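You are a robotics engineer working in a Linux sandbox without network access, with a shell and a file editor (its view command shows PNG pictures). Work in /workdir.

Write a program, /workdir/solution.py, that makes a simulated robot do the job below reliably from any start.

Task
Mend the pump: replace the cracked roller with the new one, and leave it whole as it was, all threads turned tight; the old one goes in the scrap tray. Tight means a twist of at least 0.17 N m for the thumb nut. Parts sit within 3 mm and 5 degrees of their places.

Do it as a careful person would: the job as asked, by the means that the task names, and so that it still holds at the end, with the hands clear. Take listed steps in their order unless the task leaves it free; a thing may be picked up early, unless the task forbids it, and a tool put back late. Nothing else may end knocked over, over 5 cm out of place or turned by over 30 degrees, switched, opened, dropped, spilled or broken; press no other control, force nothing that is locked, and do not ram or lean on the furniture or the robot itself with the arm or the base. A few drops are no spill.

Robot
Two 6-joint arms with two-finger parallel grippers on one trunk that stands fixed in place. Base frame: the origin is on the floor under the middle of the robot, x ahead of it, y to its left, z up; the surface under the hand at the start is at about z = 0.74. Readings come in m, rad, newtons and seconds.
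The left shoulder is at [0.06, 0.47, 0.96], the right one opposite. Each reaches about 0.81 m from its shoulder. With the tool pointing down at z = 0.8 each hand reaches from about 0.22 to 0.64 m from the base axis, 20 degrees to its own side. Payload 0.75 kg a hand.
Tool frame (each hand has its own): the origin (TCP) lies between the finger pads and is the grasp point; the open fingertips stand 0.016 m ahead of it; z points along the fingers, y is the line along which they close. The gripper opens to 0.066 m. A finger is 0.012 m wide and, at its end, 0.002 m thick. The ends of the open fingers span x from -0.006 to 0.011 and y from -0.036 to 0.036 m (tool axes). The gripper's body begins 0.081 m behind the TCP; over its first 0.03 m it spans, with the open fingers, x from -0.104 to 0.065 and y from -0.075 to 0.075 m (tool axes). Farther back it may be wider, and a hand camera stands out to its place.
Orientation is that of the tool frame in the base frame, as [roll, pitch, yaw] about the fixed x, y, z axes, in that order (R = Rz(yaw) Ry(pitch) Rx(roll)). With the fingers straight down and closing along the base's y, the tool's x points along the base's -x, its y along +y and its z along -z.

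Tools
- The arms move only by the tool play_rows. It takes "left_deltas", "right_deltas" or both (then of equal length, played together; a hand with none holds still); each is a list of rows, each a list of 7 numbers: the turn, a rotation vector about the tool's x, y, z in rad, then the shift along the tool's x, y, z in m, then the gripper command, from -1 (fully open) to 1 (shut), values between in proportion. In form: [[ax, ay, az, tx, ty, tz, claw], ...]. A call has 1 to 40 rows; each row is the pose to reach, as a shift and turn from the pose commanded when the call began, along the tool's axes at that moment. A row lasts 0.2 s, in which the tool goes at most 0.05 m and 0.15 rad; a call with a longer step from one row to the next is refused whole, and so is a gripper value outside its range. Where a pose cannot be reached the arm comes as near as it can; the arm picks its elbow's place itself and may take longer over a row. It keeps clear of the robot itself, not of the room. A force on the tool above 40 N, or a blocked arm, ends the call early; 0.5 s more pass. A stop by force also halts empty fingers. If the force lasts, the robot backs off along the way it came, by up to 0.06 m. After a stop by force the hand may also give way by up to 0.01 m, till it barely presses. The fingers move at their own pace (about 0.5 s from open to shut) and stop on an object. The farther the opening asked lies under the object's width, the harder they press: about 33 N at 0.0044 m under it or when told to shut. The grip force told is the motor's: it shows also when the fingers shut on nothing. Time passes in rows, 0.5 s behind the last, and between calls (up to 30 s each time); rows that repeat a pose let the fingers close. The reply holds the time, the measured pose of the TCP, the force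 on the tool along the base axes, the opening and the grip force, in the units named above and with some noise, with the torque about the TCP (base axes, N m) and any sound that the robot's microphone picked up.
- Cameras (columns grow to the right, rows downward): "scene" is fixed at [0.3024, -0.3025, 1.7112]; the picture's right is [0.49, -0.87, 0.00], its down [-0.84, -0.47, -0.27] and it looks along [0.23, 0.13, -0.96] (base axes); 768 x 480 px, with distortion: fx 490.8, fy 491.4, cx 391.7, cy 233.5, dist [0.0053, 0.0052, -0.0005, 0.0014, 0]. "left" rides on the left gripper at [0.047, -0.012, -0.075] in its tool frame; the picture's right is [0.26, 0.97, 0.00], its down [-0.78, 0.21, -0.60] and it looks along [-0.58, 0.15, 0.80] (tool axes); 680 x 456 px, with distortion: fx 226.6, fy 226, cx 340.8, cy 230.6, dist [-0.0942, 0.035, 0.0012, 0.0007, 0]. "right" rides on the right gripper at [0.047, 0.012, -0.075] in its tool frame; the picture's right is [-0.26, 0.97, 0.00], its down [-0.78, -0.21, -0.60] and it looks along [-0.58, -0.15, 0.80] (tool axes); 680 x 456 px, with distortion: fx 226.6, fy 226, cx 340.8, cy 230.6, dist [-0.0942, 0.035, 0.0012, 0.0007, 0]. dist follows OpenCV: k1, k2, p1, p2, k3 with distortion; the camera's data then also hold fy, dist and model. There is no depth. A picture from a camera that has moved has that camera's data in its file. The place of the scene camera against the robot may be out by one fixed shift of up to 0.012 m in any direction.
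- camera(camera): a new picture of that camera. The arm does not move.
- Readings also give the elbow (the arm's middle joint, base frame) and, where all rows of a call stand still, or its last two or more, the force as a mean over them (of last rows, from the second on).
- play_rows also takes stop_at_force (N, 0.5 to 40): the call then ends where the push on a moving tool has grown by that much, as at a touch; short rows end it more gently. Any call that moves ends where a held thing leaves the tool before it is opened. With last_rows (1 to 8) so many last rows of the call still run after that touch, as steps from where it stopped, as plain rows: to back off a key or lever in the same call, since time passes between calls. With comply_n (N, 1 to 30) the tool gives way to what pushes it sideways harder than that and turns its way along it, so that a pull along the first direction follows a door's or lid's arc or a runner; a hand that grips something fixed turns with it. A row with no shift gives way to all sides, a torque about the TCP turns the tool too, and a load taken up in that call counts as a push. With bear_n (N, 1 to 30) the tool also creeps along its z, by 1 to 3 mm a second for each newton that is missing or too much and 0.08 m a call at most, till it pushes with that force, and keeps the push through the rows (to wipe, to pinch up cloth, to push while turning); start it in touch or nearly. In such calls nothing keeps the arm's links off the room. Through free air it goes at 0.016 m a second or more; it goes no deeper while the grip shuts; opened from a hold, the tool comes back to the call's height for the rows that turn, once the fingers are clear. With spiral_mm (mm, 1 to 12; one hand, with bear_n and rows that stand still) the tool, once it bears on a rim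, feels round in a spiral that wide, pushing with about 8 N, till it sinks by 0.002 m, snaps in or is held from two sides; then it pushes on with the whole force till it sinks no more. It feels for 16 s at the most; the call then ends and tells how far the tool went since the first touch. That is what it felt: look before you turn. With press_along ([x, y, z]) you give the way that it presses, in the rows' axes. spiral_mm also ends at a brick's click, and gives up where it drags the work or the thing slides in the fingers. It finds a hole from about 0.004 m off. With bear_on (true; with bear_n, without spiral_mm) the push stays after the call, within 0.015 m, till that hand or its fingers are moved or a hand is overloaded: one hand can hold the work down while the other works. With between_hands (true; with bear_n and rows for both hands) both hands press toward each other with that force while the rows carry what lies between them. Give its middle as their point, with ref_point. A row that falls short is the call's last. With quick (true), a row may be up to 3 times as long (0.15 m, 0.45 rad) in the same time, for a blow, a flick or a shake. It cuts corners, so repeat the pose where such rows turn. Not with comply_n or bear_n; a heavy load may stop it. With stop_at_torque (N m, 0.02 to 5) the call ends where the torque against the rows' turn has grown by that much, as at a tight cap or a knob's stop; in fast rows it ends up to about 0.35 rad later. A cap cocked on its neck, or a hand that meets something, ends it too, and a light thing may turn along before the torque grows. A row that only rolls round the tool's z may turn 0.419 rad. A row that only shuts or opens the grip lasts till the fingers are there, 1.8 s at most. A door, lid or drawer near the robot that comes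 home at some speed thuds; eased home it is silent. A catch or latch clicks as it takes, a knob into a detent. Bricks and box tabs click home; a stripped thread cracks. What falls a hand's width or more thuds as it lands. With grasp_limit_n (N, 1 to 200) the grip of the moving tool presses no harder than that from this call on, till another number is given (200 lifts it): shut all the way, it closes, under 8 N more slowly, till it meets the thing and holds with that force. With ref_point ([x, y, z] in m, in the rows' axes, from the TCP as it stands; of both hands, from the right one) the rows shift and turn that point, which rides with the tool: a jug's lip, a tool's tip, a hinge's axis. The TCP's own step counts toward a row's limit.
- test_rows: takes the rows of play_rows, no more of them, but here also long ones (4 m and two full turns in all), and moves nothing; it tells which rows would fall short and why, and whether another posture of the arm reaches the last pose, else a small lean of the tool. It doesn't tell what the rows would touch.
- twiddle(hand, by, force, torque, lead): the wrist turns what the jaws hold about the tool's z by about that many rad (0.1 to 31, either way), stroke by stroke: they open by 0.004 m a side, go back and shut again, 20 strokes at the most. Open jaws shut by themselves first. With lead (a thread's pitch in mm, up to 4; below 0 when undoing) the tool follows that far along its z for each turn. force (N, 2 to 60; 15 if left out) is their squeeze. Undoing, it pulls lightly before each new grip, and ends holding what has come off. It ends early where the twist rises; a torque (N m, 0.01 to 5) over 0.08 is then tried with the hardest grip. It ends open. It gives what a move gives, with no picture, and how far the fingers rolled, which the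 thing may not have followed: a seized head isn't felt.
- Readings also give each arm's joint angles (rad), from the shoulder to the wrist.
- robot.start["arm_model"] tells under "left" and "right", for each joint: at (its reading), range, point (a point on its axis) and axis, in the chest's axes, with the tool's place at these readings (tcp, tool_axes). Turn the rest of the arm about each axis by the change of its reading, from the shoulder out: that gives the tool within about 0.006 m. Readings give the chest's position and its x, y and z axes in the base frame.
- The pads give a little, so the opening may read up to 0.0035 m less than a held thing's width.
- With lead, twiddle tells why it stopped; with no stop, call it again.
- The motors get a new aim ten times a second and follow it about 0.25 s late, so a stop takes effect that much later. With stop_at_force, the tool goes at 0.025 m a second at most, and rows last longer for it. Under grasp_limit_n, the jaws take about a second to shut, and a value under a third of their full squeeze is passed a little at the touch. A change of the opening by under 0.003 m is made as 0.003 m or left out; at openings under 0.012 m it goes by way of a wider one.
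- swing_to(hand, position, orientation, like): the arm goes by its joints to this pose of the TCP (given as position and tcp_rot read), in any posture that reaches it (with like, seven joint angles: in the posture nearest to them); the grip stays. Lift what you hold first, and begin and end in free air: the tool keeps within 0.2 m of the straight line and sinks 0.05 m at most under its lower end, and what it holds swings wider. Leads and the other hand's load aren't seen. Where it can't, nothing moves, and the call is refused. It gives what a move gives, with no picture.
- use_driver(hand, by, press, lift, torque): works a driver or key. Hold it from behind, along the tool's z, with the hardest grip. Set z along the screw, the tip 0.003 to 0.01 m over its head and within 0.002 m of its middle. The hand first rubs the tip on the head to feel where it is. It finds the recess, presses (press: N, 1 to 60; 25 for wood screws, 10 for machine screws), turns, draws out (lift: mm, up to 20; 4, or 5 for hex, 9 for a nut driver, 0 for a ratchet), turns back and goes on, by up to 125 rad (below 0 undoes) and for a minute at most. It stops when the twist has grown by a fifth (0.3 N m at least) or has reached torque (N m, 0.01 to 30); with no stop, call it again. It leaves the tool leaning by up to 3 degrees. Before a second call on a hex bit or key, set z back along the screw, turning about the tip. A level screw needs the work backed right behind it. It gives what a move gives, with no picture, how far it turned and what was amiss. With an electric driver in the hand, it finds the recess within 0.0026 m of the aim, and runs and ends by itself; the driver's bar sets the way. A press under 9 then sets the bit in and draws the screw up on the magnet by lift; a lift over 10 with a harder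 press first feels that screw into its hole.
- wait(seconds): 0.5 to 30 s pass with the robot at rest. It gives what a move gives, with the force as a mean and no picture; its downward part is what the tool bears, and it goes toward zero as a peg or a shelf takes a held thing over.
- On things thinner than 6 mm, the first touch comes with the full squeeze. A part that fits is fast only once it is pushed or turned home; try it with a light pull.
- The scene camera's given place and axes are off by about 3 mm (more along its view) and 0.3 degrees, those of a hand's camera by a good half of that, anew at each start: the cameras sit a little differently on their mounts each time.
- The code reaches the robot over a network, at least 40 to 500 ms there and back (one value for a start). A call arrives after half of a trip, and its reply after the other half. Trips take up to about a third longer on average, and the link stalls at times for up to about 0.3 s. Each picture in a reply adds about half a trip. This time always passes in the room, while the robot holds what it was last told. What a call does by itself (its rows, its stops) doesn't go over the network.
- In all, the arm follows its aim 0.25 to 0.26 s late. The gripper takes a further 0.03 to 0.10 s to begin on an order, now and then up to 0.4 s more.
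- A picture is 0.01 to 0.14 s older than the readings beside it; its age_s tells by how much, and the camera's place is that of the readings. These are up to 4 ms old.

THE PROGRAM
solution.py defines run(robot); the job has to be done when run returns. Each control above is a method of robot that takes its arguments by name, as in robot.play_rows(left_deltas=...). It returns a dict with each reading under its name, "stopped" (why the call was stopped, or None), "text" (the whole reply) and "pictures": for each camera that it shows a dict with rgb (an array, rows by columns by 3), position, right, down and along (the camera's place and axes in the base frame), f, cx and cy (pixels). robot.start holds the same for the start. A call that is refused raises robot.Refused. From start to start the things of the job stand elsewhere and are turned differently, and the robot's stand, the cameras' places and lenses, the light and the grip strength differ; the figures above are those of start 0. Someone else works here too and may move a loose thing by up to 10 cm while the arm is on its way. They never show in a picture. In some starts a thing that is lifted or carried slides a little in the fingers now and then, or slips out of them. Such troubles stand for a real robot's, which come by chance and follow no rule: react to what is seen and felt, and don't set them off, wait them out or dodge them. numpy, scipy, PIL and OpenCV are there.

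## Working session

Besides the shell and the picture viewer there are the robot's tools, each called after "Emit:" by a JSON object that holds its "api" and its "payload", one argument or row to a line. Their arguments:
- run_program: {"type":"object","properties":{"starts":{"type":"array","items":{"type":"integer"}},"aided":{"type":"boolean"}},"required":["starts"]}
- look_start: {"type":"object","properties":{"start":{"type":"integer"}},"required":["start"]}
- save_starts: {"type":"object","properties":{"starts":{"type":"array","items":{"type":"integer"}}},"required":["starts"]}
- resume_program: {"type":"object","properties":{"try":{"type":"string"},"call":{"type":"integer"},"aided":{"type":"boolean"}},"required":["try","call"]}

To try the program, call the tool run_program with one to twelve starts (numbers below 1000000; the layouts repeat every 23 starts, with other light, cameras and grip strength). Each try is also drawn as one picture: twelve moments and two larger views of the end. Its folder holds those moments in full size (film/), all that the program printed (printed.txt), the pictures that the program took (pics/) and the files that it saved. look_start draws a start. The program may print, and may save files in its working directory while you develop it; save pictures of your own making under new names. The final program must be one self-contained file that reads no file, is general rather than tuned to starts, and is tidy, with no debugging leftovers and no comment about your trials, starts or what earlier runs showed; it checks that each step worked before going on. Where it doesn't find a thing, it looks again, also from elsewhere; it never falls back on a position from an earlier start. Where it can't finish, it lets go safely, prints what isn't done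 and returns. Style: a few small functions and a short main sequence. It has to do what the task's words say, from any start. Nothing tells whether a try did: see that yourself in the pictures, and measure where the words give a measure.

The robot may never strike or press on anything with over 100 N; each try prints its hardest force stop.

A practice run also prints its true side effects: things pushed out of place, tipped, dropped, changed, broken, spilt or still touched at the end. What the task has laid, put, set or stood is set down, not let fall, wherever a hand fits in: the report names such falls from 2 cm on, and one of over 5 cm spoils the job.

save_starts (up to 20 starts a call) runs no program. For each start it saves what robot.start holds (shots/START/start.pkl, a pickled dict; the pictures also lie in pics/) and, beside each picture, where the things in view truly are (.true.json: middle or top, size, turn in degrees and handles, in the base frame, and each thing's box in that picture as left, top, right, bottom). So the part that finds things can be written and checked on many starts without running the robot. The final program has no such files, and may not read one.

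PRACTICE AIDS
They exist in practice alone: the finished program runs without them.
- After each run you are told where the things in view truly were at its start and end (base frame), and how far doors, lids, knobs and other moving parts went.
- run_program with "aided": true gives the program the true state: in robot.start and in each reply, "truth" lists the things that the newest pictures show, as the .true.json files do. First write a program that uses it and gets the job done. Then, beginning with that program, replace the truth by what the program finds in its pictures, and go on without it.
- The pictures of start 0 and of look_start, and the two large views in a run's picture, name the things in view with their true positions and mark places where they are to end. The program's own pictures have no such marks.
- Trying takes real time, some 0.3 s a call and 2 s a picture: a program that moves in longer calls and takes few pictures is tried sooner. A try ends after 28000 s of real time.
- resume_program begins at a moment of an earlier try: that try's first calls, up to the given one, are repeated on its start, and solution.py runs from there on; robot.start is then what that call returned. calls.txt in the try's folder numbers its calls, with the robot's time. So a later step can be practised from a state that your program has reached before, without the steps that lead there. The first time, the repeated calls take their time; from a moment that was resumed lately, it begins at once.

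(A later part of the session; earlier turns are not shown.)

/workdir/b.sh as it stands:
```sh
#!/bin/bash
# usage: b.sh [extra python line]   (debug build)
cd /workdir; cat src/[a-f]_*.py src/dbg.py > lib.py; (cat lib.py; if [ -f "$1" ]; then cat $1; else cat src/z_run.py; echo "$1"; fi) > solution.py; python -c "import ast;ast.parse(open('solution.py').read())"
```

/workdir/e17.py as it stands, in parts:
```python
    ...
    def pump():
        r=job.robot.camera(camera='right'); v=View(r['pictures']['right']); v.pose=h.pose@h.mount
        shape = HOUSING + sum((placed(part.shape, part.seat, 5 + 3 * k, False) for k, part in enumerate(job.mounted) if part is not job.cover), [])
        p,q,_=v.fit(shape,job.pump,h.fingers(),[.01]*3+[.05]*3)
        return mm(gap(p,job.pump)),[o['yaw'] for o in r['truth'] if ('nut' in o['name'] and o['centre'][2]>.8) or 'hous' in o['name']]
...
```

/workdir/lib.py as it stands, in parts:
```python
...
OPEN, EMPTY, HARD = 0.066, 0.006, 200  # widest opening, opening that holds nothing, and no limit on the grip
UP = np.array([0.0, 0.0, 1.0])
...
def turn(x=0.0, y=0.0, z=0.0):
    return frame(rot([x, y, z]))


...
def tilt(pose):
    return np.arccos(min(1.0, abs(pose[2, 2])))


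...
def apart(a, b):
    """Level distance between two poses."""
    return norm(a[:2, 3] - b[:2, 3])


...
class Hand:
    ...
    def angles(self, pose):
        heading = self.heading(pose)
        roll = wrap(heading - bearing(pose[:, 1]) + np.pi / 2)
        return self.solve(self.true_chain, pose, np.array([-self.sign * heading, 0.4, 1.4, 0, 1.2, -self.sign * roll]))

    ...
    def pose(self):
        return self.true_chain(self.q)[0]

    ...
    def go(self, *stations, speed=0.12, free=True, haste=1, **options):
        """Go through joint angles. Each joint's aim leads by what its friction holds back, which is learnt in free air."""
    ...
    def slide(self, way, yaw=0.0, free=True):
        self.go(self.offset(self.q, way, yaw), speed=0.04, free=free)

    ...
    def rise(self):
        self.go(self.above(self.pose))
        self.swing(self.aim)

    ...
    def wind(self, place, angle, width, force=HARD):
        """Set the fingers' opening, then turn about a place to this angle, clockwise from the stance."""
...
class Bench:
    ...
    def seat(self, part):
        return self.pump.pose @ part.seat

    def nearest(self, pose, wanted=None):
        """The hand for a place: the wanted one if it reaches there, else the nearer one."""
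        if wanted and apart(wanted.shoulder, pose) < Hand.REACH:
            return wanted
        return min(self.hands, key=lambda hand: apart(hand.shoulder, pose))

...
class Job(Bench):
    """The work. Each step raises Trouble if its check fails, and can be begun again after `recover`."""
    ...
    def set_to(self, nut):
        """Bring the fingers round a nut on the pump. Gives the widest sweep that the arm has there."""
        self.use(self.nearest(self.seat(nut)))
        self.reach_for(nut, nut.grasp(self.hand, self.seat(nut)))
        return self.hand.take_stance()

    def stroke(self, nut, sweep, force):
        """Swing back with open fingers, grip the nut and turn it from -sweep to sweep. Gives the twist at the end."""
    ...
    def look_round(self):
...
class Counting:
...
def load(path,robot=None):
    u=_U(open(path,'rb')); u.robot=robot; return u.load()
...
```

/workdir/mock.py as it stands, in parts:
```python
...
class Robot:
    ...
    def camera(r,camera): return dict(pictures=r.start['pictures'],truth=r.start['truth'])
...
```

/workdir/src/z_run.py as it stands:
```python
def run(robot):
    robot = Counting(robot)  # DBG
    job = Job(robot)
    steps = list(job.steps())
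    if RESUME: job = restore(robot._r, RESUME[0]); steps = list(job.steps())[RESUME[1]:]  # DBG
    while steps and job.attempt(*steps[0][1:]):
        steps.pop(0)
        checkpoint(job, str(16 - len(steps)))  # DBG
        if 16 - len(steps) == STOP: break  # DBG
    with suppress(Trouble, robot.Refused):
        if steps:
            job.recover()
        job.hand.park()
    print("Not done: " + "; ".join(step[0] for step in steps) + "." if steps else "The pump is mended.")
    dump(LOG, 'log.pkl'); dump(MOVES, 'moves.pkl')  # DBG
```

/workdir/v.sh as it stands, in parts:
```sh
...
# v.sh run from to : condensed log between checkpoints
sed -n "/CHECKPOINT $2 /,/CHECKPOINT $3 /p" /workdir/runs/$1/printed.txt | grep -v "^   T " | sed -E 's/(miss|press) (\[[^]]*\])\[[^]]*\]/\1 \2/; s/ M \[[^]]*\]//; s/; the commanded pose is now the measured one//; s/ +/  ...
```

```bash
cd /workdir && cat e19.py; ls runs | tail -8; cat runs/033_start17/printed.txt | grep -v "^   T " | sed -E 's/ +/ /g' | cut -c1-200 | grep -E "stroke|^\[|Trouble" | paste - - | sed -E 's/; the commanded pose is now the measured one//' | cut -c1-220
```

```text
TRIES=1
def run(robot):
    robot=Counting(robot); job=Job(robot); job.look_round()
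    h=job.nearest(job.pump.pose); nut=max(job.nuts,key=lambda n:apart(h.shoulder,job.seat(n)))
    checkpoint(job,'1')
    for k,step in enumerate((job.take_off,job.mount,job.tighten)):
        if not job.attempt(step,nut): break
        checkpoint(job,str(k+2))
    dump(LOG, 'log.pkl'); dump(MOVES, 'moves.pkl')
029_start0
030_start0
031_start0
031_start1
032_start0
032_start1
033_start12
033_start17
stroke -0.40 twist -0.01 t 29.0 p [473.7 -27.7 857.5] op 0.0234 F [-10.7 -11. -2.5] M [ 0.22 -0.5 -0.13] gf 33.1 []	[(0.86, -120.0)]
stroke -0.85 twist -0.03 t 36.2 p [474.2 -28.2 861.9] op 0.024 F [ 8. 6.3 -0.3] M [-0.3 0.1 0.01] gf 8.6 []	[(0.86, -77.0)]
stroke -0.85 twist -0.03 t 43.9 p [474.1 -26.7 865.2] op 0.024 F [-5.5 -5.6 -0.3] M [0. 0.17 0.02] gf 8.9 []	[(0.86, 20.0)]
stroke -0.85 twist -0.00 t 51.1 p [474.2 -26.3 864.6] op 0.024 F [-3.5 -1.3 0.4] M [-0.11 0.22 0.07] gf 8.8 []	[(0.861, 117.0)]
stroke -0.85 twist -0.06 t 58.3 p [474.4 -28.2 859.5] op 0.024 F [8.1 8. 0.2] M [-0.4 0.21 0.02] gf 9.0 []	[(0.861, -143.0)]
stroke -0.85 twist 0.04 t 66.0 p [474.4 -27.3 864.9] op 0.0244 F [-8.2 -8.2 -0.2] M [ 0.24 -0.16 -0.02] gf 8.9 []	[(0.861, -48.0)]
stroke -0.85 twist -0.03 t 73.6 p [474.2 -28.3 863.1] op 0.024 F [-2.5 -2.2 -0.8] M [-0.35 0.12 0.02] gf 9.6 []	[(0.861, 50.0)]
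stroke -0.85 twist 0.00 t 85.4 p [474.3 -27.9 859.2] op 0.024 F [-10.7 -8.9 0.1] M [ 0.18 -0.37 -0.12] gf 7.8 []	[(0.862, 149.0)]
stroke -0.85 twist -0.01 t 92.8 p [474.3 -28.6 865. ] op 0.024 F [-17.5 -15.5 -1.7] M [ 0.3 -0.31 -0.12] gf 9.9 []	[(0.862, -119.0)]
stroke -0.85 twist 0.01 t 100.7 p [474.1 -28.3 857.7] op 0.024 F [ 3.6 2.6 -0.2] M [-0.41 0.2 0.09] gf 9.6 []	[(0.862, -24.0)]
stroke -0.85 twist -0.02 t 108.3 p [474.4 -29.4 862.3] op 0.024 F [-9.9 -7.4 -0.3] M [ 0.05 -0.34 -0.13] gf 8.2 []	[(0.862, 73.0)]
stroke -0.85 twist -0.04 t 115.8 p [474.2 -28.3 860.3] op 0.024 F [-14.3 -15.2 -1.9] M [ 0.34 -0.23 -0.13] gf 7.9 []	[(0.863, 172.0)]
stroke -0.85 twist -0.06 t 133.6 p [473.9 -27.6 865.7] op 0.0244 F [-8.6 -7.4 -1.7] M [ 0.05 -0.23 -0.14] gf 9.7 []	[(0.863, -93.0)]
stroke -0.85 twist -0.02 t 141.1 p [473.8 -27.9 864. ] op 0.0242 F [-16.2 -13.4 -2.8] M [ 0.38 -0.28 -0.12] gf 7.4 []	[(0.863, 5.0)]
stroke -0.85 twist -0.05 t 149.2 p [474.5 -28.6 866.3] op 0.0238 F [-3. -5.2 0. ] M [ 0.1 -0.06 -0.07] gf 9.4 []	[(0.864, 105.0)]
stroke -0.85 twist -0.01 t 162.1 p [474.2 -27.9 864.4] op 0.0242 F [-17.6 -14.2 -2.1] M [ 0.08 -0.34 -0.12] gf 7.9 []	[(0.864, -157.0)]
stroke -0.85 twist -0.01 t 170.0 p [474.2 -26.4 867.7] op 0.024 F [-14.1 -12.4 -0.8] M [ 0.15 -0.45 -0.15] gf 9.5 []	[(0.864, -59.0)]
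stroke -0.85 twist -0.01 t 177.8 p [474.6 -28.6 864.7] op 0.024 F [16.3 12.4 1.4] M [-0.4 0.16 0.05] gf 8.9 []	[(0.864, 39.0)]
stroke -0.85 twist -0.02 t 187.7 p [474.5 -28.6 859.8] op 0.024 F [11.8 10.4 0.7] M [-0.13 0. -0.02] gf 9.4 []	[(0.865, 133.0)]
stroke -0.85 twist -0.05 t 195.1 p [473.9 -27.4 870.7] op 0.024 F [-15.7 -13.5 -2.5] M [ 0.27 -0.32 -0.16] gf 8.6 []	[(0.865, -126.0)]
stroke -0.85 twist -0.01 t 203.2 p [474.3 -27.4 868.2] op 0.0238 F [-17.2 -15.2 0. ] M [ 0.1 -0.37 -0.13] gf 9.5 []	[(0.865, -29.0)]
stroke -0.85 twist -0.04 t 211.3 p [473.7 -28.2 864.4] op 0.024 F [6.4 5.9 0. ] M [-0.34 0.22 0.04] gf 7.8 []	[(0.865, 68.0)]
stroke -0.55 twist 0.03 t 218.1 p [473.9 -26.5 864.5] op 0.024 F [3.3 5.1 0.4] M [ 0.08 -0.27 -0.05] gf 8.0 []	[(0.866, 166.0)]
stroke -0.55 twist 0.01 t 224.8 p [474.3 -25.4 870.6] op 0.024 F [9.4 9.7 2.3] M [-0.36 0.25 0.06] gf 7.6 []	[(0.866, -132.0)]
stroke -0.55 twist -0.10 t 232.1 p [473.2 -31.1 869. ] op 0.0236 F [-12.2 -12. -0.1] M [ 0.22 -0.3 -0.18] gf 9.3 []	[(0.866, -68.0)]
stroke -0.55 twist 0.02 t 239.2 p [473.4 -29.3 868. ] op 0.024 F [-16.4 -16. -1. ] M [ 0.2 -0.27 -0.05] gf 7.4 []	[(0.866, -66.0)]
[4.5 1. 1.3][ 0.4 -0.8 -0.4]	stroke 0.25 twist -0.02 t 325.0 p [473.4 -26.7 861.8] op 0.0236 F [ -8.8 -12.3 -4.6] M [ 0.47 -0.05 0.11] gf 33.4 []
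[(0.866, -68.0)]	stroke 0.85 twist 0.03 t 332.5 p [471.9 -26.7 867.1] op 0.024 F [ 2.8 1.3 -1.8] M [-0.16 0. -0.03] gf 7.9 []
[(0.866, -97.0)]	stroke 0.85 twist 0.11 t 339.9 p [471.3 -26.5 864.9] op 0.0238 F [ -9.6 -14. -7.9] M [ 0.15 -0.22 0.18] gf 9.1 []
[(0.866, 167.0)]	stroke 0.85 twist 0.08 t 347.7 p [471.8 -26.4 864.4] op 0.024 F [-13.1 -18.5 -6.3] M [ 0.21 -0.31 0.18] gf 7.5 []
[(0.865, 71.0)]	stroke 0.85 twist 0.04 t 355.7 p [471.6 -26.6 864.1] op 0.024 F [-12.2 -17.9 -6.5] M [ 0.25 -0.33 0.15] gf 9.2 []
[(0.865, -26.0)]	stroke 0.85 twist -0.03 t 365.4 p [471.3 -26.3 861.9] op 0.024 F [ 7.5 11.2 -1.1] M [-0.23 0.16 -0.13] gf 9.3 []
[(0.865, -124.0)]	stroke 0.85 twist 0.07 t 373.4 p [470.8 -26.3 862.3] op 0.024 F [ -9.2 -10.6 -4.7] M [ 0.3 -0.31 0.2 ] gf 9.9 []
[(0.865, 143.0)]	stroke 0.85 twist 0.07 t 381.3 p [470.2 -26.7 860.6] op 0.0238 F [11. 14. -0.5] M [-0.13 0.2 0.02] gf 9.6 []
[(0.864, 48.0)]	stroke 0.85 twist 0.02 t 388.8 p [473.2 -26.3 866.3] op 0.024 F [0.4 0.1 1.4] M [0.01 0.09 0.02] gf 8.5 []
[(0.864, -51.0)]	stroke 0.85 twist 0.09 t 395.8 p [471.3 -26.3 860.8] op 0.0238 F [-4.6 -9.5 0.2] M [ 0.13 -0.13 0.15] gf 8.6 []
[(0.864, -149.0)]	stroke 0.85 twist 0.04 t 403.1 p [472.3 -26.5 865.1] op 0.024 F [ 5.1 5.4 -0.7] M [-0.03 0.08 0.03] gf 8.0 []
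[(0.863, 113.0)]	stroke 0.85 twist 0.07 t 410.6 p [471.2 -26.2 860.6] op 0.024 F [-13.2 -17.7 -3.4] M [ 0.27 -0.35 0.19] gf 9.5 []
[(0.863, 14.0)]	stroke 0.85 twist 0.03 t 418.6 p [472.4 -26.4 864.5] op 0.0244 F [-11.8 -17.3 -5.7] M [ 0.23 -0.33 0.14] gf 8.7 []
[(0.863, -79.0)]	stroke 0.85 twist 0.07 t 426.5 p [469.7 -26.4 858.9] op 0.024 F [-11.6 -15.1 -0.6] M [ 0.26 -0.28 0.18] gf 8.7 []
[(0.863, -175.0)]	stroke 0.85 twist 0.09 t 434.2 p [472.4 -26.4 863.9] op 0.0242 F [-13.7 -20.3 -8.8] M [ 0.27 -0.29 0.21] gf 8.1 []
[(0.862, 86.0)]	stroke 0.85 twist 0.06 t 442.1 p [470.6 -26.1 861.2] op 0.0238 F [-1. -2.1 -0.4] M [-0.39 0.16 -0.09] gf 9.2 []
[(0.862, -12.0)]	stroke 0.85 twist 0.07 t 449.5 p [472.2 -26.4 864.4] op 0.0242 F [ 9. 12.3 0.6] M [-0.36 0.31 -0.07] gf 7.9 []
[(0.862, -108.0)]	stroke 0.85 twist 0.08 t 457.4 p [472.7 -26.2 860.3] op 0.024 F [-2.6 -6.2 -3.9] M [ 0.21 -0.08 0.17] gf 8.2 []
[(0.862, 154.0)]	stroke 0.85 twist 0.03 t 465.0 p [471.8 -26.1 866.7] op 0.024 F [ -8. -12.2 -5.9] M [0.02 0.01 0.04] gf 8.3 []
[(0.861, 58.0)]	stroke 0.85 twist -0.04 t 472.5 p [470.7 -26.2 859.9] op 0.024 F [4. 5.7 1.1] M [-0.04 0.09 -0.06] gf 8.4 []
[(0.861, -35.0)]	stroke 0.85 twist 0.08 t 480.1 p [469.7 -26.2 860.6] op 0.024 F [-5.5 -6.3 0.3] M [-0.09 -0.03 0.05] gf 9.2 []
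[(0.861, -127.0)]	stroke 0.85 twist 0.03 t 487.4 p [470.6 -26.1 859.1] op 0.024 F [ 9.3 12.3 0.6] M [-0.26 0.32 -0.08] gf 9.2 []
[(0.861, 136.0)]	stroke 0.25 twist 0.03 t 493.0 p [472.9 -26.3 862. ] op 0.0236 F [ -8. -11.5 -5.4] M [ 0.38 -0.28 0.1 ] gf 32.8 []
[(0.86, 36.0)]	stroke 0.25 twist 0.06 t 498.3 p [472. -26.7 859.5] op 0.0236 F [-11.8 -15.4 -2.5] M [ 0.36 -0.32 0.12] gf 32.9 []
[(0.86, 7.0)]	stroke 0.25 twist -0.01 t 503.5 p [470.5 -27.2 858.1] op 0.0232 F [-13.1 -16. -3.5] M [ 0.27 -0.28 0.03] gf 33.2 []
[(0.86, -25.0)]	stroke 0.25 twist 0.14 t 508.5 p [469.9 -27.8 857.5] op 0.0232 F [-0.5 -1. -0.7] M [-0.27 -0.11 0.05] gf 33.4 []
[(0.86, -51.0)]	stroke 0.08 twist 0.19 t 512.7 p [472.2 -26.5 857.8] op 0.0234 F [2.4 1.3 1.2] M [-0.1 -0.13 0.15] gf 33.3 []
[(0.86, -78.0)]	stroke 0.08 twist 0.22 t 516.7 p [472.5 -26.2 859.1] op 0.0236 F [ 0.3 0.6 -4.8] M [-0.08 -0.09 0.19] gf 33.2 []
[(0.86, -80.0)]	stroke 0.08 twist 0.34 t 520.7 p [471.6 -26.9 856.7] op 0.0236 F [ 9.4 8.7 -0.4] M [-0.07 0.1 0.36] gf 32.6 []
[(0.86, -81.0)]	stroke 0.08 twist 0.21 t 525.1 p [472.2 -26.4 861.8] op 0.0236 F [ 9.3 10. 0.1] M [-0.13 0.12 0.21] gf 32.7 []
[(0.86, -82.0)]	stroke 0.08 twist 0.22 t 529.5 p [472.5 -25.9 860.6] op 0.0236 F [-0.3 -3. -1.7] M [ 0.03 -0.25 0.19] gf 33.1 []
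[(0.86, -83.0)]	stroke 0.08 twist 0.11 t 533.6 p [472.3 -26.3 856.7] op 0.0236 F [10.7 11.4 4.2] M [-0.22 0.19 0.1 ] gf 32.8 []
[(0.86, -84.0)]	stroke 0.25 twist 0.20 t 538.5 p [470.3 -26.6 860.6] op 0.0234 F [-11.3 -13.6 -1.3] M [ 0.43 -0.12 0.32] gf 33.3 []
[(0.86, -84.0)]	stroke 0.08 twist 0.17 t 543.6 p [471.7 -26.3 859.1] op 0.0236 F [-1.8 -1.4 0.1] M [-0.11 -0.1 0.13] gf 32.9 []
[(0.86, -91.0)]	stroke 0.08 twist 0.23 t 547.6 p [471.7 -26.2 859.2] op 0.0236 F [-6.6 -9.3 0.1] M [ 0.28 -0.19 0.28] gf 33.0 []
[(0.86, -91.0)]	
```

View /workdir/start0/pics/000_scene.png

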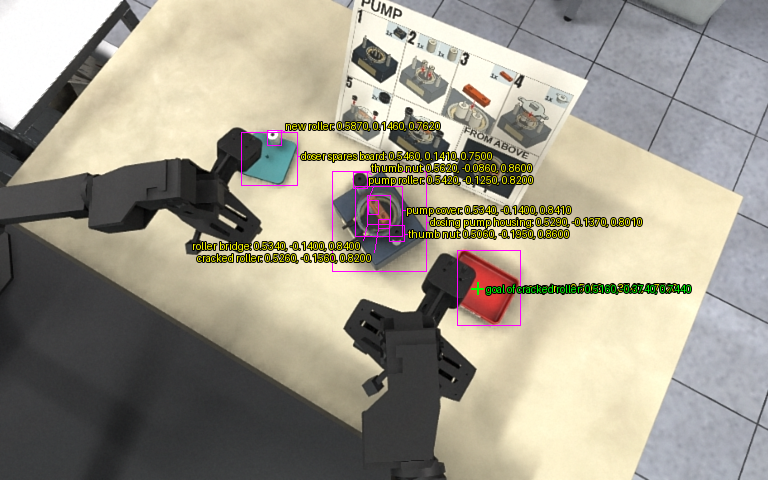

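```bash
cd /workdir && ls runs/033_start17 | grep -v "^d[0-9]"; cat runs/033_start17/*.json 2>/dev/null | head -50; tail -5 runs/033_start17/calls.txt; cat shots/17/pics/*scene*.true.json | python -c "
import json,sys
for o in json.load(sys.stdin) if True else []: print(o)" | cut -c1-400
```

```text
calls.txt
ck_1.pkl
ck_2.pkl
ck_3.pkl
ck_4.pkl
film
film.png
log.pkl
moves.pkl
pics
printed.txt
solution.py
261 549.9 s play_rows
262 552.4 s play_rows
263 552.5 s camera
264 554.6 s play_rows
265 555.4 s swing_to
time_s
things
```

```bash
cd /workdir && for r in 033_start12 032_start1 032_start0; do echo == $r; cat runs/$r/printed.txt | grep -v "^   T " | sed -E 's/ +/ /g' | cut -c1-200 | grep -A1 -E "^stroke|Trouble|twist" | grep -v "^--" | sed -E 's/; the commanded pose is now the measured one//' | tr '\n' '\t' | sed -E 's/\t(stroke|Trouble|tight)/\n\1/g' | cut -c1-200 | tail -22; echo; done
```

```text
== 033_start12
stroke 0.69 twist 0.02 t 472.5 p [570.5 -43. 858.9] op 0.0238 F [-14. -16.7 -5.1] M [ 0.26 -0.3 0.18] gf 9.0 []	[(0.863, 109.0)]
stroke 0.69 twist -0.01 t 483.4 p [571.9 -43.2 863.7] op 0.0244 F [-7. -7.8 -6. ] M [-0.05 -0.05 -0.04] gf 8.3 []	[(0.863, 36.0)]
stroke 0.69 twist 0.11 t 490.7 p [572.2 -42.8 865.6] op 0.0241 F [ 5.7 4.5 -3.1] M [-0.31 0.09 -0.06] gf 8.4 []	[(0.863, -44.0)]
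stroke 0.69 twist 0.04 t 500.9 p [573.2 -42.6 863.7] op 0.0241 F [-14.1 -18.7 -7.8] M [ 0.25 -0.18 0.2 ] gf 9.1 []	[(0.863, -123.0)]
stroke 0.69 twist 0.06 t 508.4 p [571.4 -42.8 859.6] op 0.0241 F [ 6.5 5.7 -2.9] M [-0.25 0. -0.08] gf 8.7 []	[(0.862, 156.0)]
stroke 0.69 twist -0.01 t 517.7 p [573.5 -42.8 859.7] op 0.0244 F [-5.3 -6.8 -4.8] M [-0.06 -0.05 -0.05] gf 8.4 []	[(0.862, 77.0)]
stroke 0.69 twist 0.04 t 525.0 p [570.8 -42.7 858.1] op 0.0244 F [-10.8 -13.3 -5.2] M [ 0.3 -0.2 0.23] gf 8.8 []	[(0.862, -7.0)]
stroke 0.69 twist 0.06 t 532.6 p [569.8 -42.5 859.8] op 0.0241 F [-1. -1.8 -4.1] M [-0.17 0.07 -0.03] gf 9.6 []	[(0.862, -91.0)]
stroke 0.69 twist 0.06 t 540.0 p [570.7 -42.7 860.6] op 0.0244 F [-16. -20.1 -7.9] M [ 0.18 -0.21 0.18] gf 8.5 []	[(0.861, -170.0)]
stroke 0.69 twist 0.05 t 547.4 p [570.7 -42.5 858.2] op 0.0241 F [ 2.1 1.6 -3.2] M [-0.25 0.07 -0.09] gf 9.1 []	[(0.861, 110.0)]
stroke 0.69 twist 0.02 t 555.0 p [570.9 -42.7 861.2] op 0.0244 F [ -9. -10.4 -4.9] M [-0.05 0.05 -0.01] gf 8.8 []	[(0.861, 32.0)]
stroke 0.69 twist 0.06 t 562.2 p [570.2 -42.6 858.6] op 0.0241 F [ -9.2 -12.3 -6.7] M [ 0.14 -0.05 0.16] gf 8.0 []	[(0.861, -46.0)]
stroke 0.69 twist 0.02 t 569.6 p [570.6 -42.2 858.1] op 0.0241 F [-11.3 -13.2 -6.8] M [ 0.26 -0.28 0.18] gf 9.5 []	[(0.861, -123.0)]
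stroke 0.69 twist 0.02 t 576.7 p [570.4 -42.6 859. ] op 0.0241 F [-13.1 -16.8 -7.4] M [ 0.28 -0.32 0.2 ] gf 8.3 []	[(0.86, 150.0)]
stroke 0.25 twist 0.04 t 582.2 p [570.5 -43.3 858.6] op 0.0235 F [-3.8 -5.2 -0.3] M [ 0.29 -0.15 0.16] gf 32.8 []	[(0.86, 79.0)]
stroke 0.25 twist 0.12 t 587.3 p [570.2 -43.1 858.2] op 0.0235 F [3.6 2.3 0.5] M [-0.35 0.15 -0.01] gf 33.2 []	[(0.86, 47.0)]
stroke 0.08 twist -0.00 t 592.2 p [571.9 -42.4 860.4] op 0.0235 F [ 2.7 2. -2.9] M [0.16 0.2 0.13] gf 33.1 []	[(0.86, 16.0)]
stroke 0.25 twist 0.19 t 597.6 p [569. -43. 858.1] op 0.0235 F [ -9.3 -11. -0.2] M [ 0.23 -0.13 0.31] gf 33.0 []	[(0.86, 7.0)]
stroke 0.08 twist 0.20 t 603.3 p [571.4 -42.4 859.8] op 0.0238 F [ 1.6 0.9 -4.7] M [-0.21 0.13 0.17] gf 32.5 []	[(0.86, -9.0)]
stroke 0.08 twist 0.20 t 608.5 p [569.4 -43.9 858.3] op 0.0235 F [-15.2 -16.1 -7.1] M [ 0.27 -0.19 0.3 ] gf 33.1 []	[(0.86, -12.0)]
stroke 0.08 twist 0.38 t 614.0 p [571.9 -42.3 857.1] op 0.0238 F [-1.2 -2. 0.6] M [ 0.25 -0.39 0.43] gf 33.3 []	[(0.86, -14.0)]
stroke 0.08 twist 0.56 t 618.7 p [573.8 -46. 857. ] op 0.0238 F [4.4 0.9 0.5] M [-0.16 -0.31 0.47] gf 33.0 []	[(0.86, -16.0)]	

== 032_start1
stroke -0.5 twist -0.03 t 347.6 p [385.5 3.9 859.9] op 0.0241 F [ 2. -1.9 0.3] M [ 0.21 0.01 -0.02] gf 9.0 []	 sight [-0. 0.3 -0.1][-0. 0. -0.2] 0.9 chi 1
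Trouble: the thumb nut is not where it should be.	trouble t 634.0 p [337.3 278.4 773.8] op 0.0389 F [ 3.1 -1.8 -2.7] M [-0.04 0.07 0.02] gf 0.1 []
stroke 0.5 twist -0.00 t 703.0 p [471. 94.8 863. ] op 0.0241 F [-11. 10.6 0.6] M [-0.26 -0.25 0. ] gf 8.9 []	 measure thumb nut [-0.6 -1.5 -0.1][ 0. -0.1 0. ] 0.98
stroke 2.8 twist 0.05 t 711.5 p [468.8 95.1 862.2] op 0.0241 F [-0.8 0.2 0.2] M [0.05 0.14 0.05] gf 8.6 []	 measure thumb nut [-0.5 2. -0.4][-0. 0. 0.1] 0.98
stroke 2.8 twist 0.07 t 720.7 p [470.8 94.4 862.6] op 0.0241 F [ 5.9 -5.9 -0.2] M [0.26 0.22 0.07] gf 8.6 []	 measure thumb nut [-0.3 0.2 -1. ][-0. 0. 0.] 0.93
stroke 2.8 twist 0.03 t 729.9 p [470.8 94.5 862.7] op 0.0241 F [-11.9 11.7 -2.4] M [-0.12 -0.2 0.03] gf 8.4 []	 measure thumb nut [ 0.4 -0.1 -1.1][-0. -0. -0.2] 0.93
stroke 2.8 twist 0.05 t 738.9 p [469.5 95.7 861.2] op 0.0241 F [-8.2 7.7 -1.7] M [-0.34 -0.24 0.05] gf 9.4 []	 measure thumb nut [-0.3 0.7 -0. ][-0. -0. -0.] 0.94
stroke 2.8 twist 0.04 t 748.2 p [470.8 95.5 862.3] op 0.0241 F [-15.9 14. -4.7] M [-0.35 -0.4 0.04] gf 9.1 []	 measure thumb nut [ 0.2 0.1 -1.8][-0. 0. -0.1] 0.96
stroke 2.7 twist 0.05 t 767.8 p [471. 95.1 861.7] op 0.0238 F [-8.8 7.6 -0.1] M [-0.24 -0.09 0.05] gf 15.9 []	 measure thumb nut [ 0.3 0.2 -0.5][-0. 0. 0.1] 0.94
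stroke 2.7 twist -0.19 t 782.5 p [471.4 95.8 860.9] op 0.0238 F [-9.2 9. 0.5] M [-0.32 -0.14 -0.19] gf 16.2 ['stopped in row 27 (left hand): the torque grew by the amount asked; the commanded pose is 
stroke 0.08 twist 0.30 t 788.1 p [471.1 96.6 861.3] op 0.0235 F [ 3.2 -2.9 -3.4] M [0. 0.14 0.3 ] gf 32.6 []	 measure thumb nut [-0.1 0.1 0.1][ 0. 0. -0.2] 0.95
stroke 0.08 twist 0.33 t 791.5 p [471. 96.7 861.3] op 0.0235 F [ 1.1 -2.4 -0.3] M [-0.32 -0.17 0.33] gf 32.4 []	 sight [-0.2 -2.8 0.5][-0.1 -0.3 -0.9] 0.88 chi 32
stroke 0.5 twist 0.02 t 854.1 p [387.4 4.5 864.1] op 0.0241 F [ 10.4 -14. 7.6] M [0.31 0.51 0. ] gf 9.8 []	 measure thumb nut [-0.5 -1. -0.1][ 0. -0. -0.] 0.88
stroke 2.8 twist 0.03 t 862.3 p [386.8 4.2 862.8] op 0.0241 F [ 8.8 -11.7 5.8] M [0.33 0.27 0.03] gf 8.4 []	 measure thumb nut [ 0.1 -0.2 -0.7][0. 0. 0.1] 0.86
stroke 2.8 twist 0.05 t 871.4 p [386.5 4.5 862.9] op 0.0241 F [-5. 5.6 0.5] M [-0.35 -0.15 0.04] gf 8.7 []	 measure thumb nut [-0.1 0.1 -0.5][-0. -0. -0.] 0.84
stroke 2.8 twist 0.01 t 880.6 p [386.5 4.5 863.2] op 0.0244 F [-10.9 15.4 -1.7] M [-0.33 -0.28 0.01] gf 8.0 []	 measure thumb nut [-0. -0.2 -1.2][-0. 0. 0.] 0.78
stroke 2.8 twist 0.08 t 889.8 p [386.6 4.3 863.3] op 0.0244 F [-5.9 7.3 -1. ] M [-0.06 -0.06 0.08] gf 8.1 []	 measure thumb nut [-0.1 0.1 -1.1][-0. 0.1 0.1] 0.85
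stroke 2.8 twist 0.09 t 899.2 p [386.6 4.3 863.2] op 0.0244 F [-0.5 0.8 2.3] M [-0.19 -0.2 0.1 ] gf 8.8 []	 measure thumb nut [-0.1 0.2 -2.2][ 0. -0. -0.] 0.9
stroke 2.7 twist 0.06 t 922.1 p [386.4 4.3 860.3] op 0.0241 F [-5.4 5.7 0.1] M [-0.09 -0.09 0.06] gf 15.6 []	 measure thumb nut [-0.4 0.2 0.5][ 0. -0. 0.] 0.9
stroke 2.7 twist -0.16 t 937.2 p [387.2 5.4 861.1] op 0.0238 F [-3.9 5.7 -0.1] M [-0.11 -0.12 -0.16] gf 16.1 ['stopped in row 25 (left hand): the torque grew by the amount asked; the commanded pose is
stroke 0.08 twist 0.28 t 942.5 p [386.8 5.4 861.6] op 0.0235 F [ 7.9 -9.2 -0.7] M [-0.34 0.31 0.24] gf 32.6 []	 measure thumb nut [-0. 0.1 -0.1][-0.1 0. -0. ] 0.94
stroke 0.08 twist 0.29 t 945.8 p [386.2 5.7 862.1] op 0.0235 F [ 10.2 -15. 0.2] M [0.05 0.08 0.29] gf 33.4 []	 sight [ 0.2 0.3 -0.1][-0.1 -0.2 0.1] 0.93 chi 0	

== 032_start0
stroke -2.8 twist -0.06 t 342.5 p [ 513.4 -194.2 862.3] op 0.024 F [4.2 3.6 5.4] M [ 0.14 -0.13 -0.06] gf 8.7 []	 measure thumb nut [-0.1 0. 1.8][ 0.1 -0. 0.1] 1.0
stroke -2.8 twist 0.02 t 353.6 p [ 514.4 -193.9 864.2] op 0.0242 F [13.9 8.8 7.8] M [-0.28 0.35 0.02] gf 8.6 []	 measure thumb nut [ 0.4 -0.1 0.2][0.1 0. 0.1] 1.0
stroke -2.8 twist -0.01 t 364.7 p [ 513.8 -194. 864.4] op 0.0242 F [-4.5 -1.4 3.3] M [-0.23 0.21 -0.01] gf 8.7 []	 measure thumb nut [-0.9 -0.6 0.6][ 0. 0.1 -0. ] 0.94
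stroke -0.5 twist -0.01 t 372.7 p [ 513.8 -193.8 864.5] op 0.0244 F [7.6 4.3 7.5] M [-0.24 0.38 -0.01] gf 9.1 []	 measure thumb nut [-0. 0. 0.2][ 0. 0.1 -0. ] 0.93
stroke -0.5 twist -0.04 t 379.3 p [ 513.7 -194. 864.2] op 0.0242 F [6.3 5. 7.9] M [-0.24 0.38 -0.04] gf 7.3 []	 measure thumb nut [-0.7 -0.2 0.6][-0. 0.1 -0.1] 0.85
stroke -0.5 twist -0.07 t 389.7 p [ 513. -195.4 864. ] op 0.024 F [-1.8 -2. -0.5] M [-0.14 0.19 -0.07] gf 8.4 []	 measure thumb nut [0.6 0.2 0.1][-0. 0.1 0. ] 0.88
stroke -0.5 twist -0.01 t 395.4 p [ 513.7 -193.5 865.3] op 0.0242 F [1.3 0.9 0.1] M [-0.05 0.02 -0.01] gf 8.7 []	 measure thumb nut [-0.1 0.3 -0. ][0. 0.1 0.3] 0.94
stroke -0.5 twist -0.02 t 401.3 p [ 513.8 -193.6 865.5] op 0.0242 F [5.2 2.2 3. ] M [-0.06 0.23 -0.02] gf 8.7 []	 measure thumb nut [ 0.1 -0.2 -0.2][0. 0.1 0.2] 0.96
stroke -0.5 twist -0.02 t 407.2 p [ 513.5 -194. 866. ] op 0.0242 F [1.6 0.9 0.3] M [ 0.02 -0.03 -0.02] gf 8.4 []	 sight [-0.2 0.4 0.3][ 0. -0.1 -0.3] 0.98 chi 1
Trouble: stopped in row 5 (right hand): the force on the tool passed its limit at 40 N (the readings are from after the stop).	trouble t 609.1 p [ 534.8 -154.3 825.5] op 0.0205 F [1. 1.2 3.7] M [ 0.14
Trouble: the thumb nut is not where it should be.	trouble t 809.9 p [ 338.9 -275.4 777.7] op 0.0389 F [-1.8 -1.2 -2.3] M [ 0.22 -0.23 -0.05] gf 0.1 ['stops so far: 1, the hardest at 40 N']
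stroke 0.5 twist 0.13 t 896.0 p [567.5 -85.9 869.7] op 0.0246 F [-2.5 -0.9 -0.1] M [-0.19 -0.03 0.08] gf 8.2 ['stops so far: 1, the hardest at 40 N']	 measure thumb nut [ 0.5 1.3 -0.2][ 0. -0. -0.] 0.
stroke 2.8 twist 0.02 t 913.4 p [568.4 -85.5 869.3] op 0.0249 F [9.3 6.5 5.9] M [-0.35 0.38 0. ] gf 7.2 ['stops so far: 1, the hardest at 40 N']	 measure thumb nut [0.3 0.3 1. ][-0. 0. 0.] 0.9
stroke 2.8 twist 0.07 t 924.8 p [569.3 -84.5 868.9] op 0.0244 F [11.5 10.1 4.5] M [-0.31 0.32 0.05] gf 7.6 ['stops so far: 1, the hardest at 40 N']	 measure thumb nut [-0.1 -0.6 -2.4][ 0. 0. -0.] 0.85
stroke 2.8 twist 0.03 t 935.6 p [568.6 -85.3 866. ] op 0.0246 F [15.4 11.5 4.2] M [-0.14 0.24 0.04] gf 9.3 ['stops so far: 1, the hardest at 40 N']	 measure thumb nut [-0. 0.2 -1.4][-0. -0.1 -0. ] 0.8
stroke 2.8 twist 0.06 t 945.8 p [568.9 -84.6 869.1] op 0.0244 F [4.8 3.6 1.5] M [-0.26 0.12 0.02] gf 7.3 ['stops so far: 1, the hardest at 40 N']	 measure thumb nut [-0.1 -0.2 -0.7][-0. -0.1 0.1] 0.87
stroke 2.8 twist -0.03 t 957.7 p [569.5 -84. 867. ] op 0.0246 F [13.8 10.5 7.1] M [-0.21 0.41 -0.01] gf 6.9 ['stops so far: 1, the hardest at 40 N']	 measure thumb nut [ 0.2 0.3 -0.6][-0. -0. -0.] 0.8
stroke 2.7 twist -0.03 t 967.9 p [577.4 -97.5 866.8] op 0.0004 F [5.7 3.1 2.1] M [-0.22 0.4 -0.02] gf 0.1 ['stops so far: 1, the hardest at 40 N', 'stopped in row 11 (right hand): the held thing left 
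Trouble: the fingers lost the thumb nut.	trouble t 967.9 p [577.4 -97.5 866.8] op 0.0004 F [5.7 3.1 2.1] M [-0.22 0.4 -0.02] gf 0.1 ['stops so far: 1, the hardest at 40 N', 'stopped in row 11 (right h
stroke 0.5 twist 0.10 t 1009.5 p [569.1 -83.7 863.3] op 0.0249 F [-1.3 0.3 0.1] M [-0.46 0.25 0.04] gf 9.5 ['stops so far: 1, the hardest at 40 N']	 measure thumb nut [0.9 0.7 0.1][-0. -0.1 -0.1] 0.94
stroke 2.7 twist 0.02 t 1029.0 p [568.4 -78.3 874.2] op 0.0 F [-4.2 -4.4 -0.9] M [ 0.19 -0.33 0. ] gf 26.0 ['stops so far: 1, the hardest at 40 N', 'stopped in row 39 (right hand): the held thing left
Trouble: the fingers lost the thumb nut.	trouble t 1029.0 p [568.4 -78.3 874.2] op 0.0 F [-4.2 -4.4 -0.9] M [ 0.19 -0.33 0. ] gf 26.0 ['stops so far: 1, the hardest at 40 N', 'stopped in row 39 (right
```

```bash
cd /workdir && cat > e20.py <<'E'
def run(robot):
    robot=Counting(robot); job=Job(robot); job.look_round()
    h=job.nearest(job.pump.pose); nut=min(job.nuts,key=lambda n:apart(h.shoulder,job.seat(n)))
    def yaw():
        t=robot.camera(camera=h.side)['truth']
        return [(o['name'][:8],o['centre'], o['yaw']) for o in t if 'nut' in o['name'] and norm(o['centre'] - nut.pose[:3, 3]) < .03 or 'housing' in o['name']]
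    job.set_to(nut); h=job.hand
    print('LEAN',tilt(h.pose),yaw())
    h.stance=None; p=h.pose[:3,3]; up=h.pose
    h.wind(p,0.4,0.036)
    for a in np.arange(0.4,-0.45,-0.07):
        h.wind(p,a,0); print('UN %.2f q %.3f twist %.2f'%(a,-h.sign*h.q[5],h.twist),yaw())
    h.wind(p,-0.4,0.036)
    for a in np.arange(-0.2,0.9,0.06):
        h.wind(p,a,0); print('TI %.2f q %.3f twist %.2f'%(a,-h.sign*h.q[5],h.twist),yaw())
    for sweep in (0.25,0.15):
        h.stance=None
        job.stroke(nut,-0.6,HARD); print('LOOSE',yaw())
        h.wind(p,0,0.036)
        h.stance=up@turn(y=-0.45)
        for k in range(7):
            job.stroke(nut,0.25 if k<2 else sweep,HARD); print('CONE',sweep,round(h.twist,2),h.moment[2],yaw())
        h.wind(p,0,0.036); h.go(h.angles(up))
    h.slide(UP*0.035); h.rise()
E
./b.sh e20.py
```

```text
(no output)
```

Emit:
{"api": "run_program", "payload": {
  "starts": [1,17],
  "aided": true
}}

```text
start 1: the program ran to its end; ended at 189 s after 157 calls; force stops 0; side effects: none; picture: runs/034_start1/film.png
truly, at the start (base frame, m): dosing pump housing middle [0.429, 0.052, 0.801], turned -135.0 degrees; pump roller middle [0.445, 0.06, 0.82], turned -135.0 degrees; new roller middle [0.603, 0.219, 0.751], turned 87.0 degrees; roller bridge middle [0.433, 0.048, 0.84], turned -135.0 degrees; pump cover middle [0.433, 0.048, 0.841], turned -135.0 degrees; thumb nut middle [0.476, 0.091, 0.86], turned -135.0 degrees; thumb nut middle [0.39, 0.005, 0.86], turned -135.0 degrees; cracked roller middle [0.421, 0.036, 0.82], turned -135.0 degrees; scrap tray top [0.525, -0.239, 0.744], turned -85.0 degrees; scrap tray middle [0.525, -0.239, 0.752], turned -85.0 degrees; doser spares board middle [0.531, 0.244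, 0.75], turned -90.0 degrees
truly, at the end (base frame, m): dosing pump housing middle [0.429, 0.053, 0.801], turned -134.0 degrees; pump roller middle [0.446, 0.061, 0.82], turned -134.0 degrees; new roller middle [0.603, 0.219, 0.751], turned 87.0 degrees; roller bridge middle [0.434, 0.049, 0.84], turned -134.0 degrees; pump cover middle [0.434, 0.05, 0.841], turned -134.0 degrees; thumb nut middle [0.476, 0.093, 0.86], turned -154.0 degrees; thumb nut middle [0.391, 0.005, 0.86], turned -134.0 degrees; cracked roller middle [0.422, 0.037, 0.82], turned -134.0 degrees; doser spares board middle [0.531, 0.244, 0.75], turned -90.0 degrees; doser leaflet middle [0.776, 0.082, 0.873], turned -102.0 degrees; scrap tray middle [0.525, -0.239, 0.752], turned -85.0 degrees
sing p', [0.429, 0.053, 0.801], -135.0), ('thumb nu', [0.477, 0.092, 0.86], -95.0)]
  measure thumb nut [-0.   0.4  0.3][-0.  -0.1 -0. ] 0.83
    miss [-2.9 -0.2  0.8][0. 0. 0.]
    miss [-2.9 -0.2  0.8][0. 0. 0.]
    miss [1.2 0.  1. ][-0.1 -0.9  0.2]
stroke 0.25 twist 0.03 t 146.1 p [472.   91.5 858.3] op 0.0235 F [-8.   5.3 -6.2] M [-0.29 -0.39  0.13] gf 32.6 []
[(0.86, -95.0)]
CONE 0.15 0.03 0.13 [('dosing p', [0.429, 0.053, 0.801], -135.0), ('thumb nu', [0.477, 0.092, 0.86], -123.0)]
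  measure thumb nut [-0.3 -0.1 -0.1][-0.  -0.1  0.1] 0.81
    miss [ 0.5 -0.9  0.4][0. 0. 0.]
stroke 0.25 twist 0.19 t 151.5 p [471.9  92.2 859. ] op 0.0235 F [-8.3  4.7 -2.1] M [-0.25 -0.29  0.27] gf 33.2 []
[(0.86, -123.0)]
CONE 0.15 0.19 0.27 [('dosing p', [0.429, 0.053, 0.801], -135.0), ('thumb nu', [0.476, 0.092, 0.86], -150.0)]
  measure thumb nut [ 0.9  0.2 -0.4][-1.5 -3.4  0.4] 0.91
    miss [1.  1.3 0.3][0. 0. 0.]
stroke 0.15 twist 0.22 t 157.0 p [473.1  90.4 858.7] op 0.0235 F [-5.3  3.9 -0.5] M [-0.36 -0.34  0.27] gf 33.3 []
[(0.86, -150.0)]
CONE 0.15 0.22 0.27 [('dosing p', [0.429, 0.053, 0.801], -135.0), ('thumb nu', [0.477, 0.092, 0.86], -152.0)]
  measure thumb nut [ 0.2 -0.2 -0.1][-1.6 -3.1  0.2] 0.89
    miss [-0.   0.1  0.1][0. 0. 0.]
stroke 0.15 twist 0.17 t 162.3 p [473.   90.6 858.7] op 0.0235 F [-2.5 -0.4 -0.3] M [-0.13 -0.38  0.32] gf 32.5 []
[(0.86, -152.0)]
CONE 0.15 0.17 0.32 [('dosing p', [0.429, 0.053, 0.801], -134.0), ('thumb nu', [0.476, 0.092, 0.86], -153.0)]
  measure thumb nut [-0.8  0.6  0.3][-0.  -0.1  0. ] 0.8
    miss [-0.3 -0.3  0.3][0. 0. 0.]
stroke 0.15 twist 0.13 t 167.7 p [473.   91.1 858.9] op 0.0235 F [-4.9  3.2  0.5] M [-0.28 -0.46  0.25] gf 33.2 []
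[(0.86, -153.0)]
CONE 0.15 0.13 0.25 [('dosing p', [0.43, 0.053, 0.801], -134.0), ('thumb nu', [0.477, 0.092, 0.86], -153.0)]
  measure thumb nut [-0.1 -0.   0.1][-0.  -0.1  0. ] 0.8
    miss [-0.4  0.4 -0.3][0. 0. 0.]
stroke 0.15 twist 0.21 t 173.1 p [473.3  90.7 859.5] op 0.0235 F [ 0.8 -2.8 -2.2] M [-0.07 -0.36  0.37] gf 32.8 []
[(0.86, -153.0)]
CONE 0.15 0.21 0.37 [('dosing p', [0.43, 0.053, 0.801], -134.0), ('thumb nu', [0.476, 0.093, 0.86], -153.0)]
  measure thumb nut [ 0.6 -0.   0. ][-1.4 -3.  -0.1] 0.89
    miss [0.  0.  0.2][0. 0. 0.]
stroke 0.15 twist 0.25 t 178.6 p [472.8  91.4 858.8] op 0.0235 F [-6.9  5.1 -1. ] M [-0.28 -0.4   0.36] gf 32.9 []
[(0.86, -153.0)]
CONE 0.15 0.25 0.36 [('dosing p', [0.429, 0.053, 0.801], -134.0), ('thumb nu', [0.476, 0.093, 0.86], -154.0)]

start 17: the program ran to its end; ended at 165 s after 158 calls; force stops 0; side effects: none; picture: runs/034_start17/film.png
truly, at the start (base frame, m): dosing pump housing middle [0.437, -0.074, 0.801], turned -120.0 degrees; pump roller middle [0.451, -0.062, 0.82], turned -120.0 degrees; new roller middle [0.561, 0.197, 0.762], turned 9.0 degrees; roller bridge middle [0.443, -0.077, 0.84], turned -120.0 degrees; pump cover middle [0.443, -0.077, 0.841], turned -120.0 degrees; thumb nut middle [0.473, -0.024, 0.86], turned -120.0 degrees; thumb nut middle [0.412, -0.129, 0.86], turned -120.0 degrees; cracked roller middle [0.434, -0.092, 0.82], turned -120.0 degrees; scrap tray top [0.501, -0.299, 0.744], turned -115.0 degrees; scrap tray middle [0.501, -0.299, 0.752], turned -115.0 degrees; doser spares board middle [0.538, 0.171, 0.75], turned -118.0 degrees
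truly, at the end (base frame, m): dosing pump housing middle [0.435, -0.075, 0.801], turned -121.0 degrees; pump roller middle [0.449, -0.063, 0.82], turned -121.0 degrees; new roller middle [0.561, 0.197, 0.762], turned 9.0 degrees; roller bridge middle [0.44, -0.077, 0.84], turned -121.0 degrees; pump cover middle [0.441, -0.078, 0.841], turned -121.0 degrees; thumb nut middle [0.472, -0.026, 0.86], turned -121.0 degrees; thumb nut middle [0.409, -0.13, 0.86], turned -153.0 degrees; cracked roller middle [0.432, -0.092, 0.82], turned -121.0 degrees; scrap tray top [0.501, -0.299, 0.744], turned -115.0 degrees; scrap tray middle [0.501, -0.299, 0.752], turned -115.0 degrees; doser spares board middle [0.538, 0.171, 0.75], turned -118.0 degrees; doser leaflet middle [0.781, -0.186, 0.873], turned -98.0 degrees
 0.15 -0.12 -0.01] gf 33.1 []
[(0.86, -147.0)]
LOOSE [('dosing p', [0.436, -0.074, 0.801], -121.0), ('thumb nu', [0.41, -0.13, 0.86], -91.0)]
  measure thumb nut [-0.2 -0.8  0.5][ 0.1 -0.1  0.1] 0.94
    miss [-1.5 -1.9 -0.7][0. 0. 0.]
stroke 0.25 twist 0.10 t 124.0 p [ 412.8 -131.6  860.2] op 0.0236 F [-0.7 -4.4 -3.8] M [ 0.13 -0.16  0.13] gf 33.3 []
[(0.86, -89.0)]
CONE 0.15 0.1 0.13 [('dosing p', [0.436, -0.074, 0.801], -121.0), ('thumb nu', [0.41, -0.13, 0.86], -118.0)]
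  measure thumb nut [-0.   0.  -0.3][ 0.  -0.1 -0.1] 0.93
    miss [ 0.6 -0.3  0.3][0. 0. 0.]
stroke 0.25 twist 0.21 t 129.3 p [ 410.3 -132.9  859.8] op 0.0234 F [-5.2 -8.1 -3.1] M [ 0.26 -0.35  0.27] gf 32.6 []
[(0.86, -118.0)]
CONE 0.15 0.21 0.27 [('dosing p', [0.436, -0.075, 0.801], -121.0), ('thumb nu', [0.41, -0.13, 0.86], -135.0)]
  measure thumb nut [-0.8 -0.2  0.1][ 0.1 -0.1 -0. ] 0.91
    miss [0.7 0.4 2. ][0. 0. 0.]
stroke 0.15 twist 0.22 t 134.7 p [ 408.8 -134.   857.4] op 0.0234 F [5.7 4.1 0.7] M [ 0.31 -0.01  0.36] gf 33.5 []
[(0.86, -135.0)]
CONE 0.15 0.22 0.36 [('dosing p', [0.436, -0.075, 0.801], -121.0), ('thumb nu', [0.41, -0.13, 0.86], -146.0)]
  measure thumb nut [-0.2 -0.1  0.1][ 0.  -0.1  0. ] 0.95
    miss [1.1 0.4 1. ][0. 0. 0.]
stroke 0.15 twist 0.22 t 140.2 p [ 408.6 -134.   858.6] op 0.0234 F [-0.1 -1.   0. ] M [ 0.22 -0.17  0.28] gf 32.4 []
[(0.86, -146.0)]
CONE 0.15 0.22 0.28 [('dosing p', [0.436, -0.075, 0.801], -121.0), ('thumb nu', [0.41, -0.13, 0.86], -147.0)]
  measure thumb nut [-0.2 -0.1 -0.1][ 0.1 -0.1  0.2] 0.91
    miss [0.8 0.6 0.3][0. 0. 0.]
stroke 0.15 twist 0.23 t 144.7 p [ 408.9 -134.1  859.5] op 0.0236 F [ 0.5 -1.   0.5] M [0.47 0.   0.43] gf 33.0 []
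[(0.86, -147.0)]
CONE 0.15 0.23 0.43 [('dosing p', [0.436, -0.075, 0.801], -121.0), ('thumb nu', [0.41, -0.13, 0.86], -147.0)]
  measure thumb nut [-0.1 -0.2  0. ][ 0.1 -0.1  0.3] 0.88
    miss [ 0.6  0.2 -0.6][0. 0. 0.]
stroke 0.15 twist 0.24 t 149.4 p [ 409.2 -133.5  860.5] op 0.0234 F [ 1.5  1.6 -0.6] M [-0.05  0.04  0.25] gf 33.3 []
[(0.86, -147.0)]
CONE 0.15 0.24 0.25 [('dosing p', [0.436, -0.075, 0.801], -121.0), ('thumb nu', [0.409, -0.13, 0.86], -152.0)]
  measure thumb nut [ 0.   0.  -0.1][ 0.1 -0.1  0.3] 0.92
    miss [ 1.3  0.3 -0.4][0. 0. 0.]
stroke 0.15 twist 0.28 t 155.0 p [ 408.4 -133.7  860.3] op 0.0234 F [ 1.1  0.2 -2.6] M [-0.03 -0.01  0.29] gf 33.1 []
[(0.86, -152.0)]
CONE 0.15 0.28 0.29 [('dosing p', [0.435, -0.075, 0.801], -121.0), ('thumb nu', [0.409, -0.13, 0.86], -152.0)]
```

```bash
cd /workdir && for r in 034_start1 034_start17; do grep -E "^(LEAN|UN|TI|CONE|LOOSE)" runs/$r/printed.txt | sed -E "s/\[\('dosing p', \[[^]]*\], /P/; s/\), \('thumb nu', \[[^]]*\], / N/; s/\)\]//" > /tmp/$r.txt; done; paste /tmp/034_start1.txt /tmp/034_start17.txt | column -t -s$'\t'
```

```text
bash: column: command not found
```

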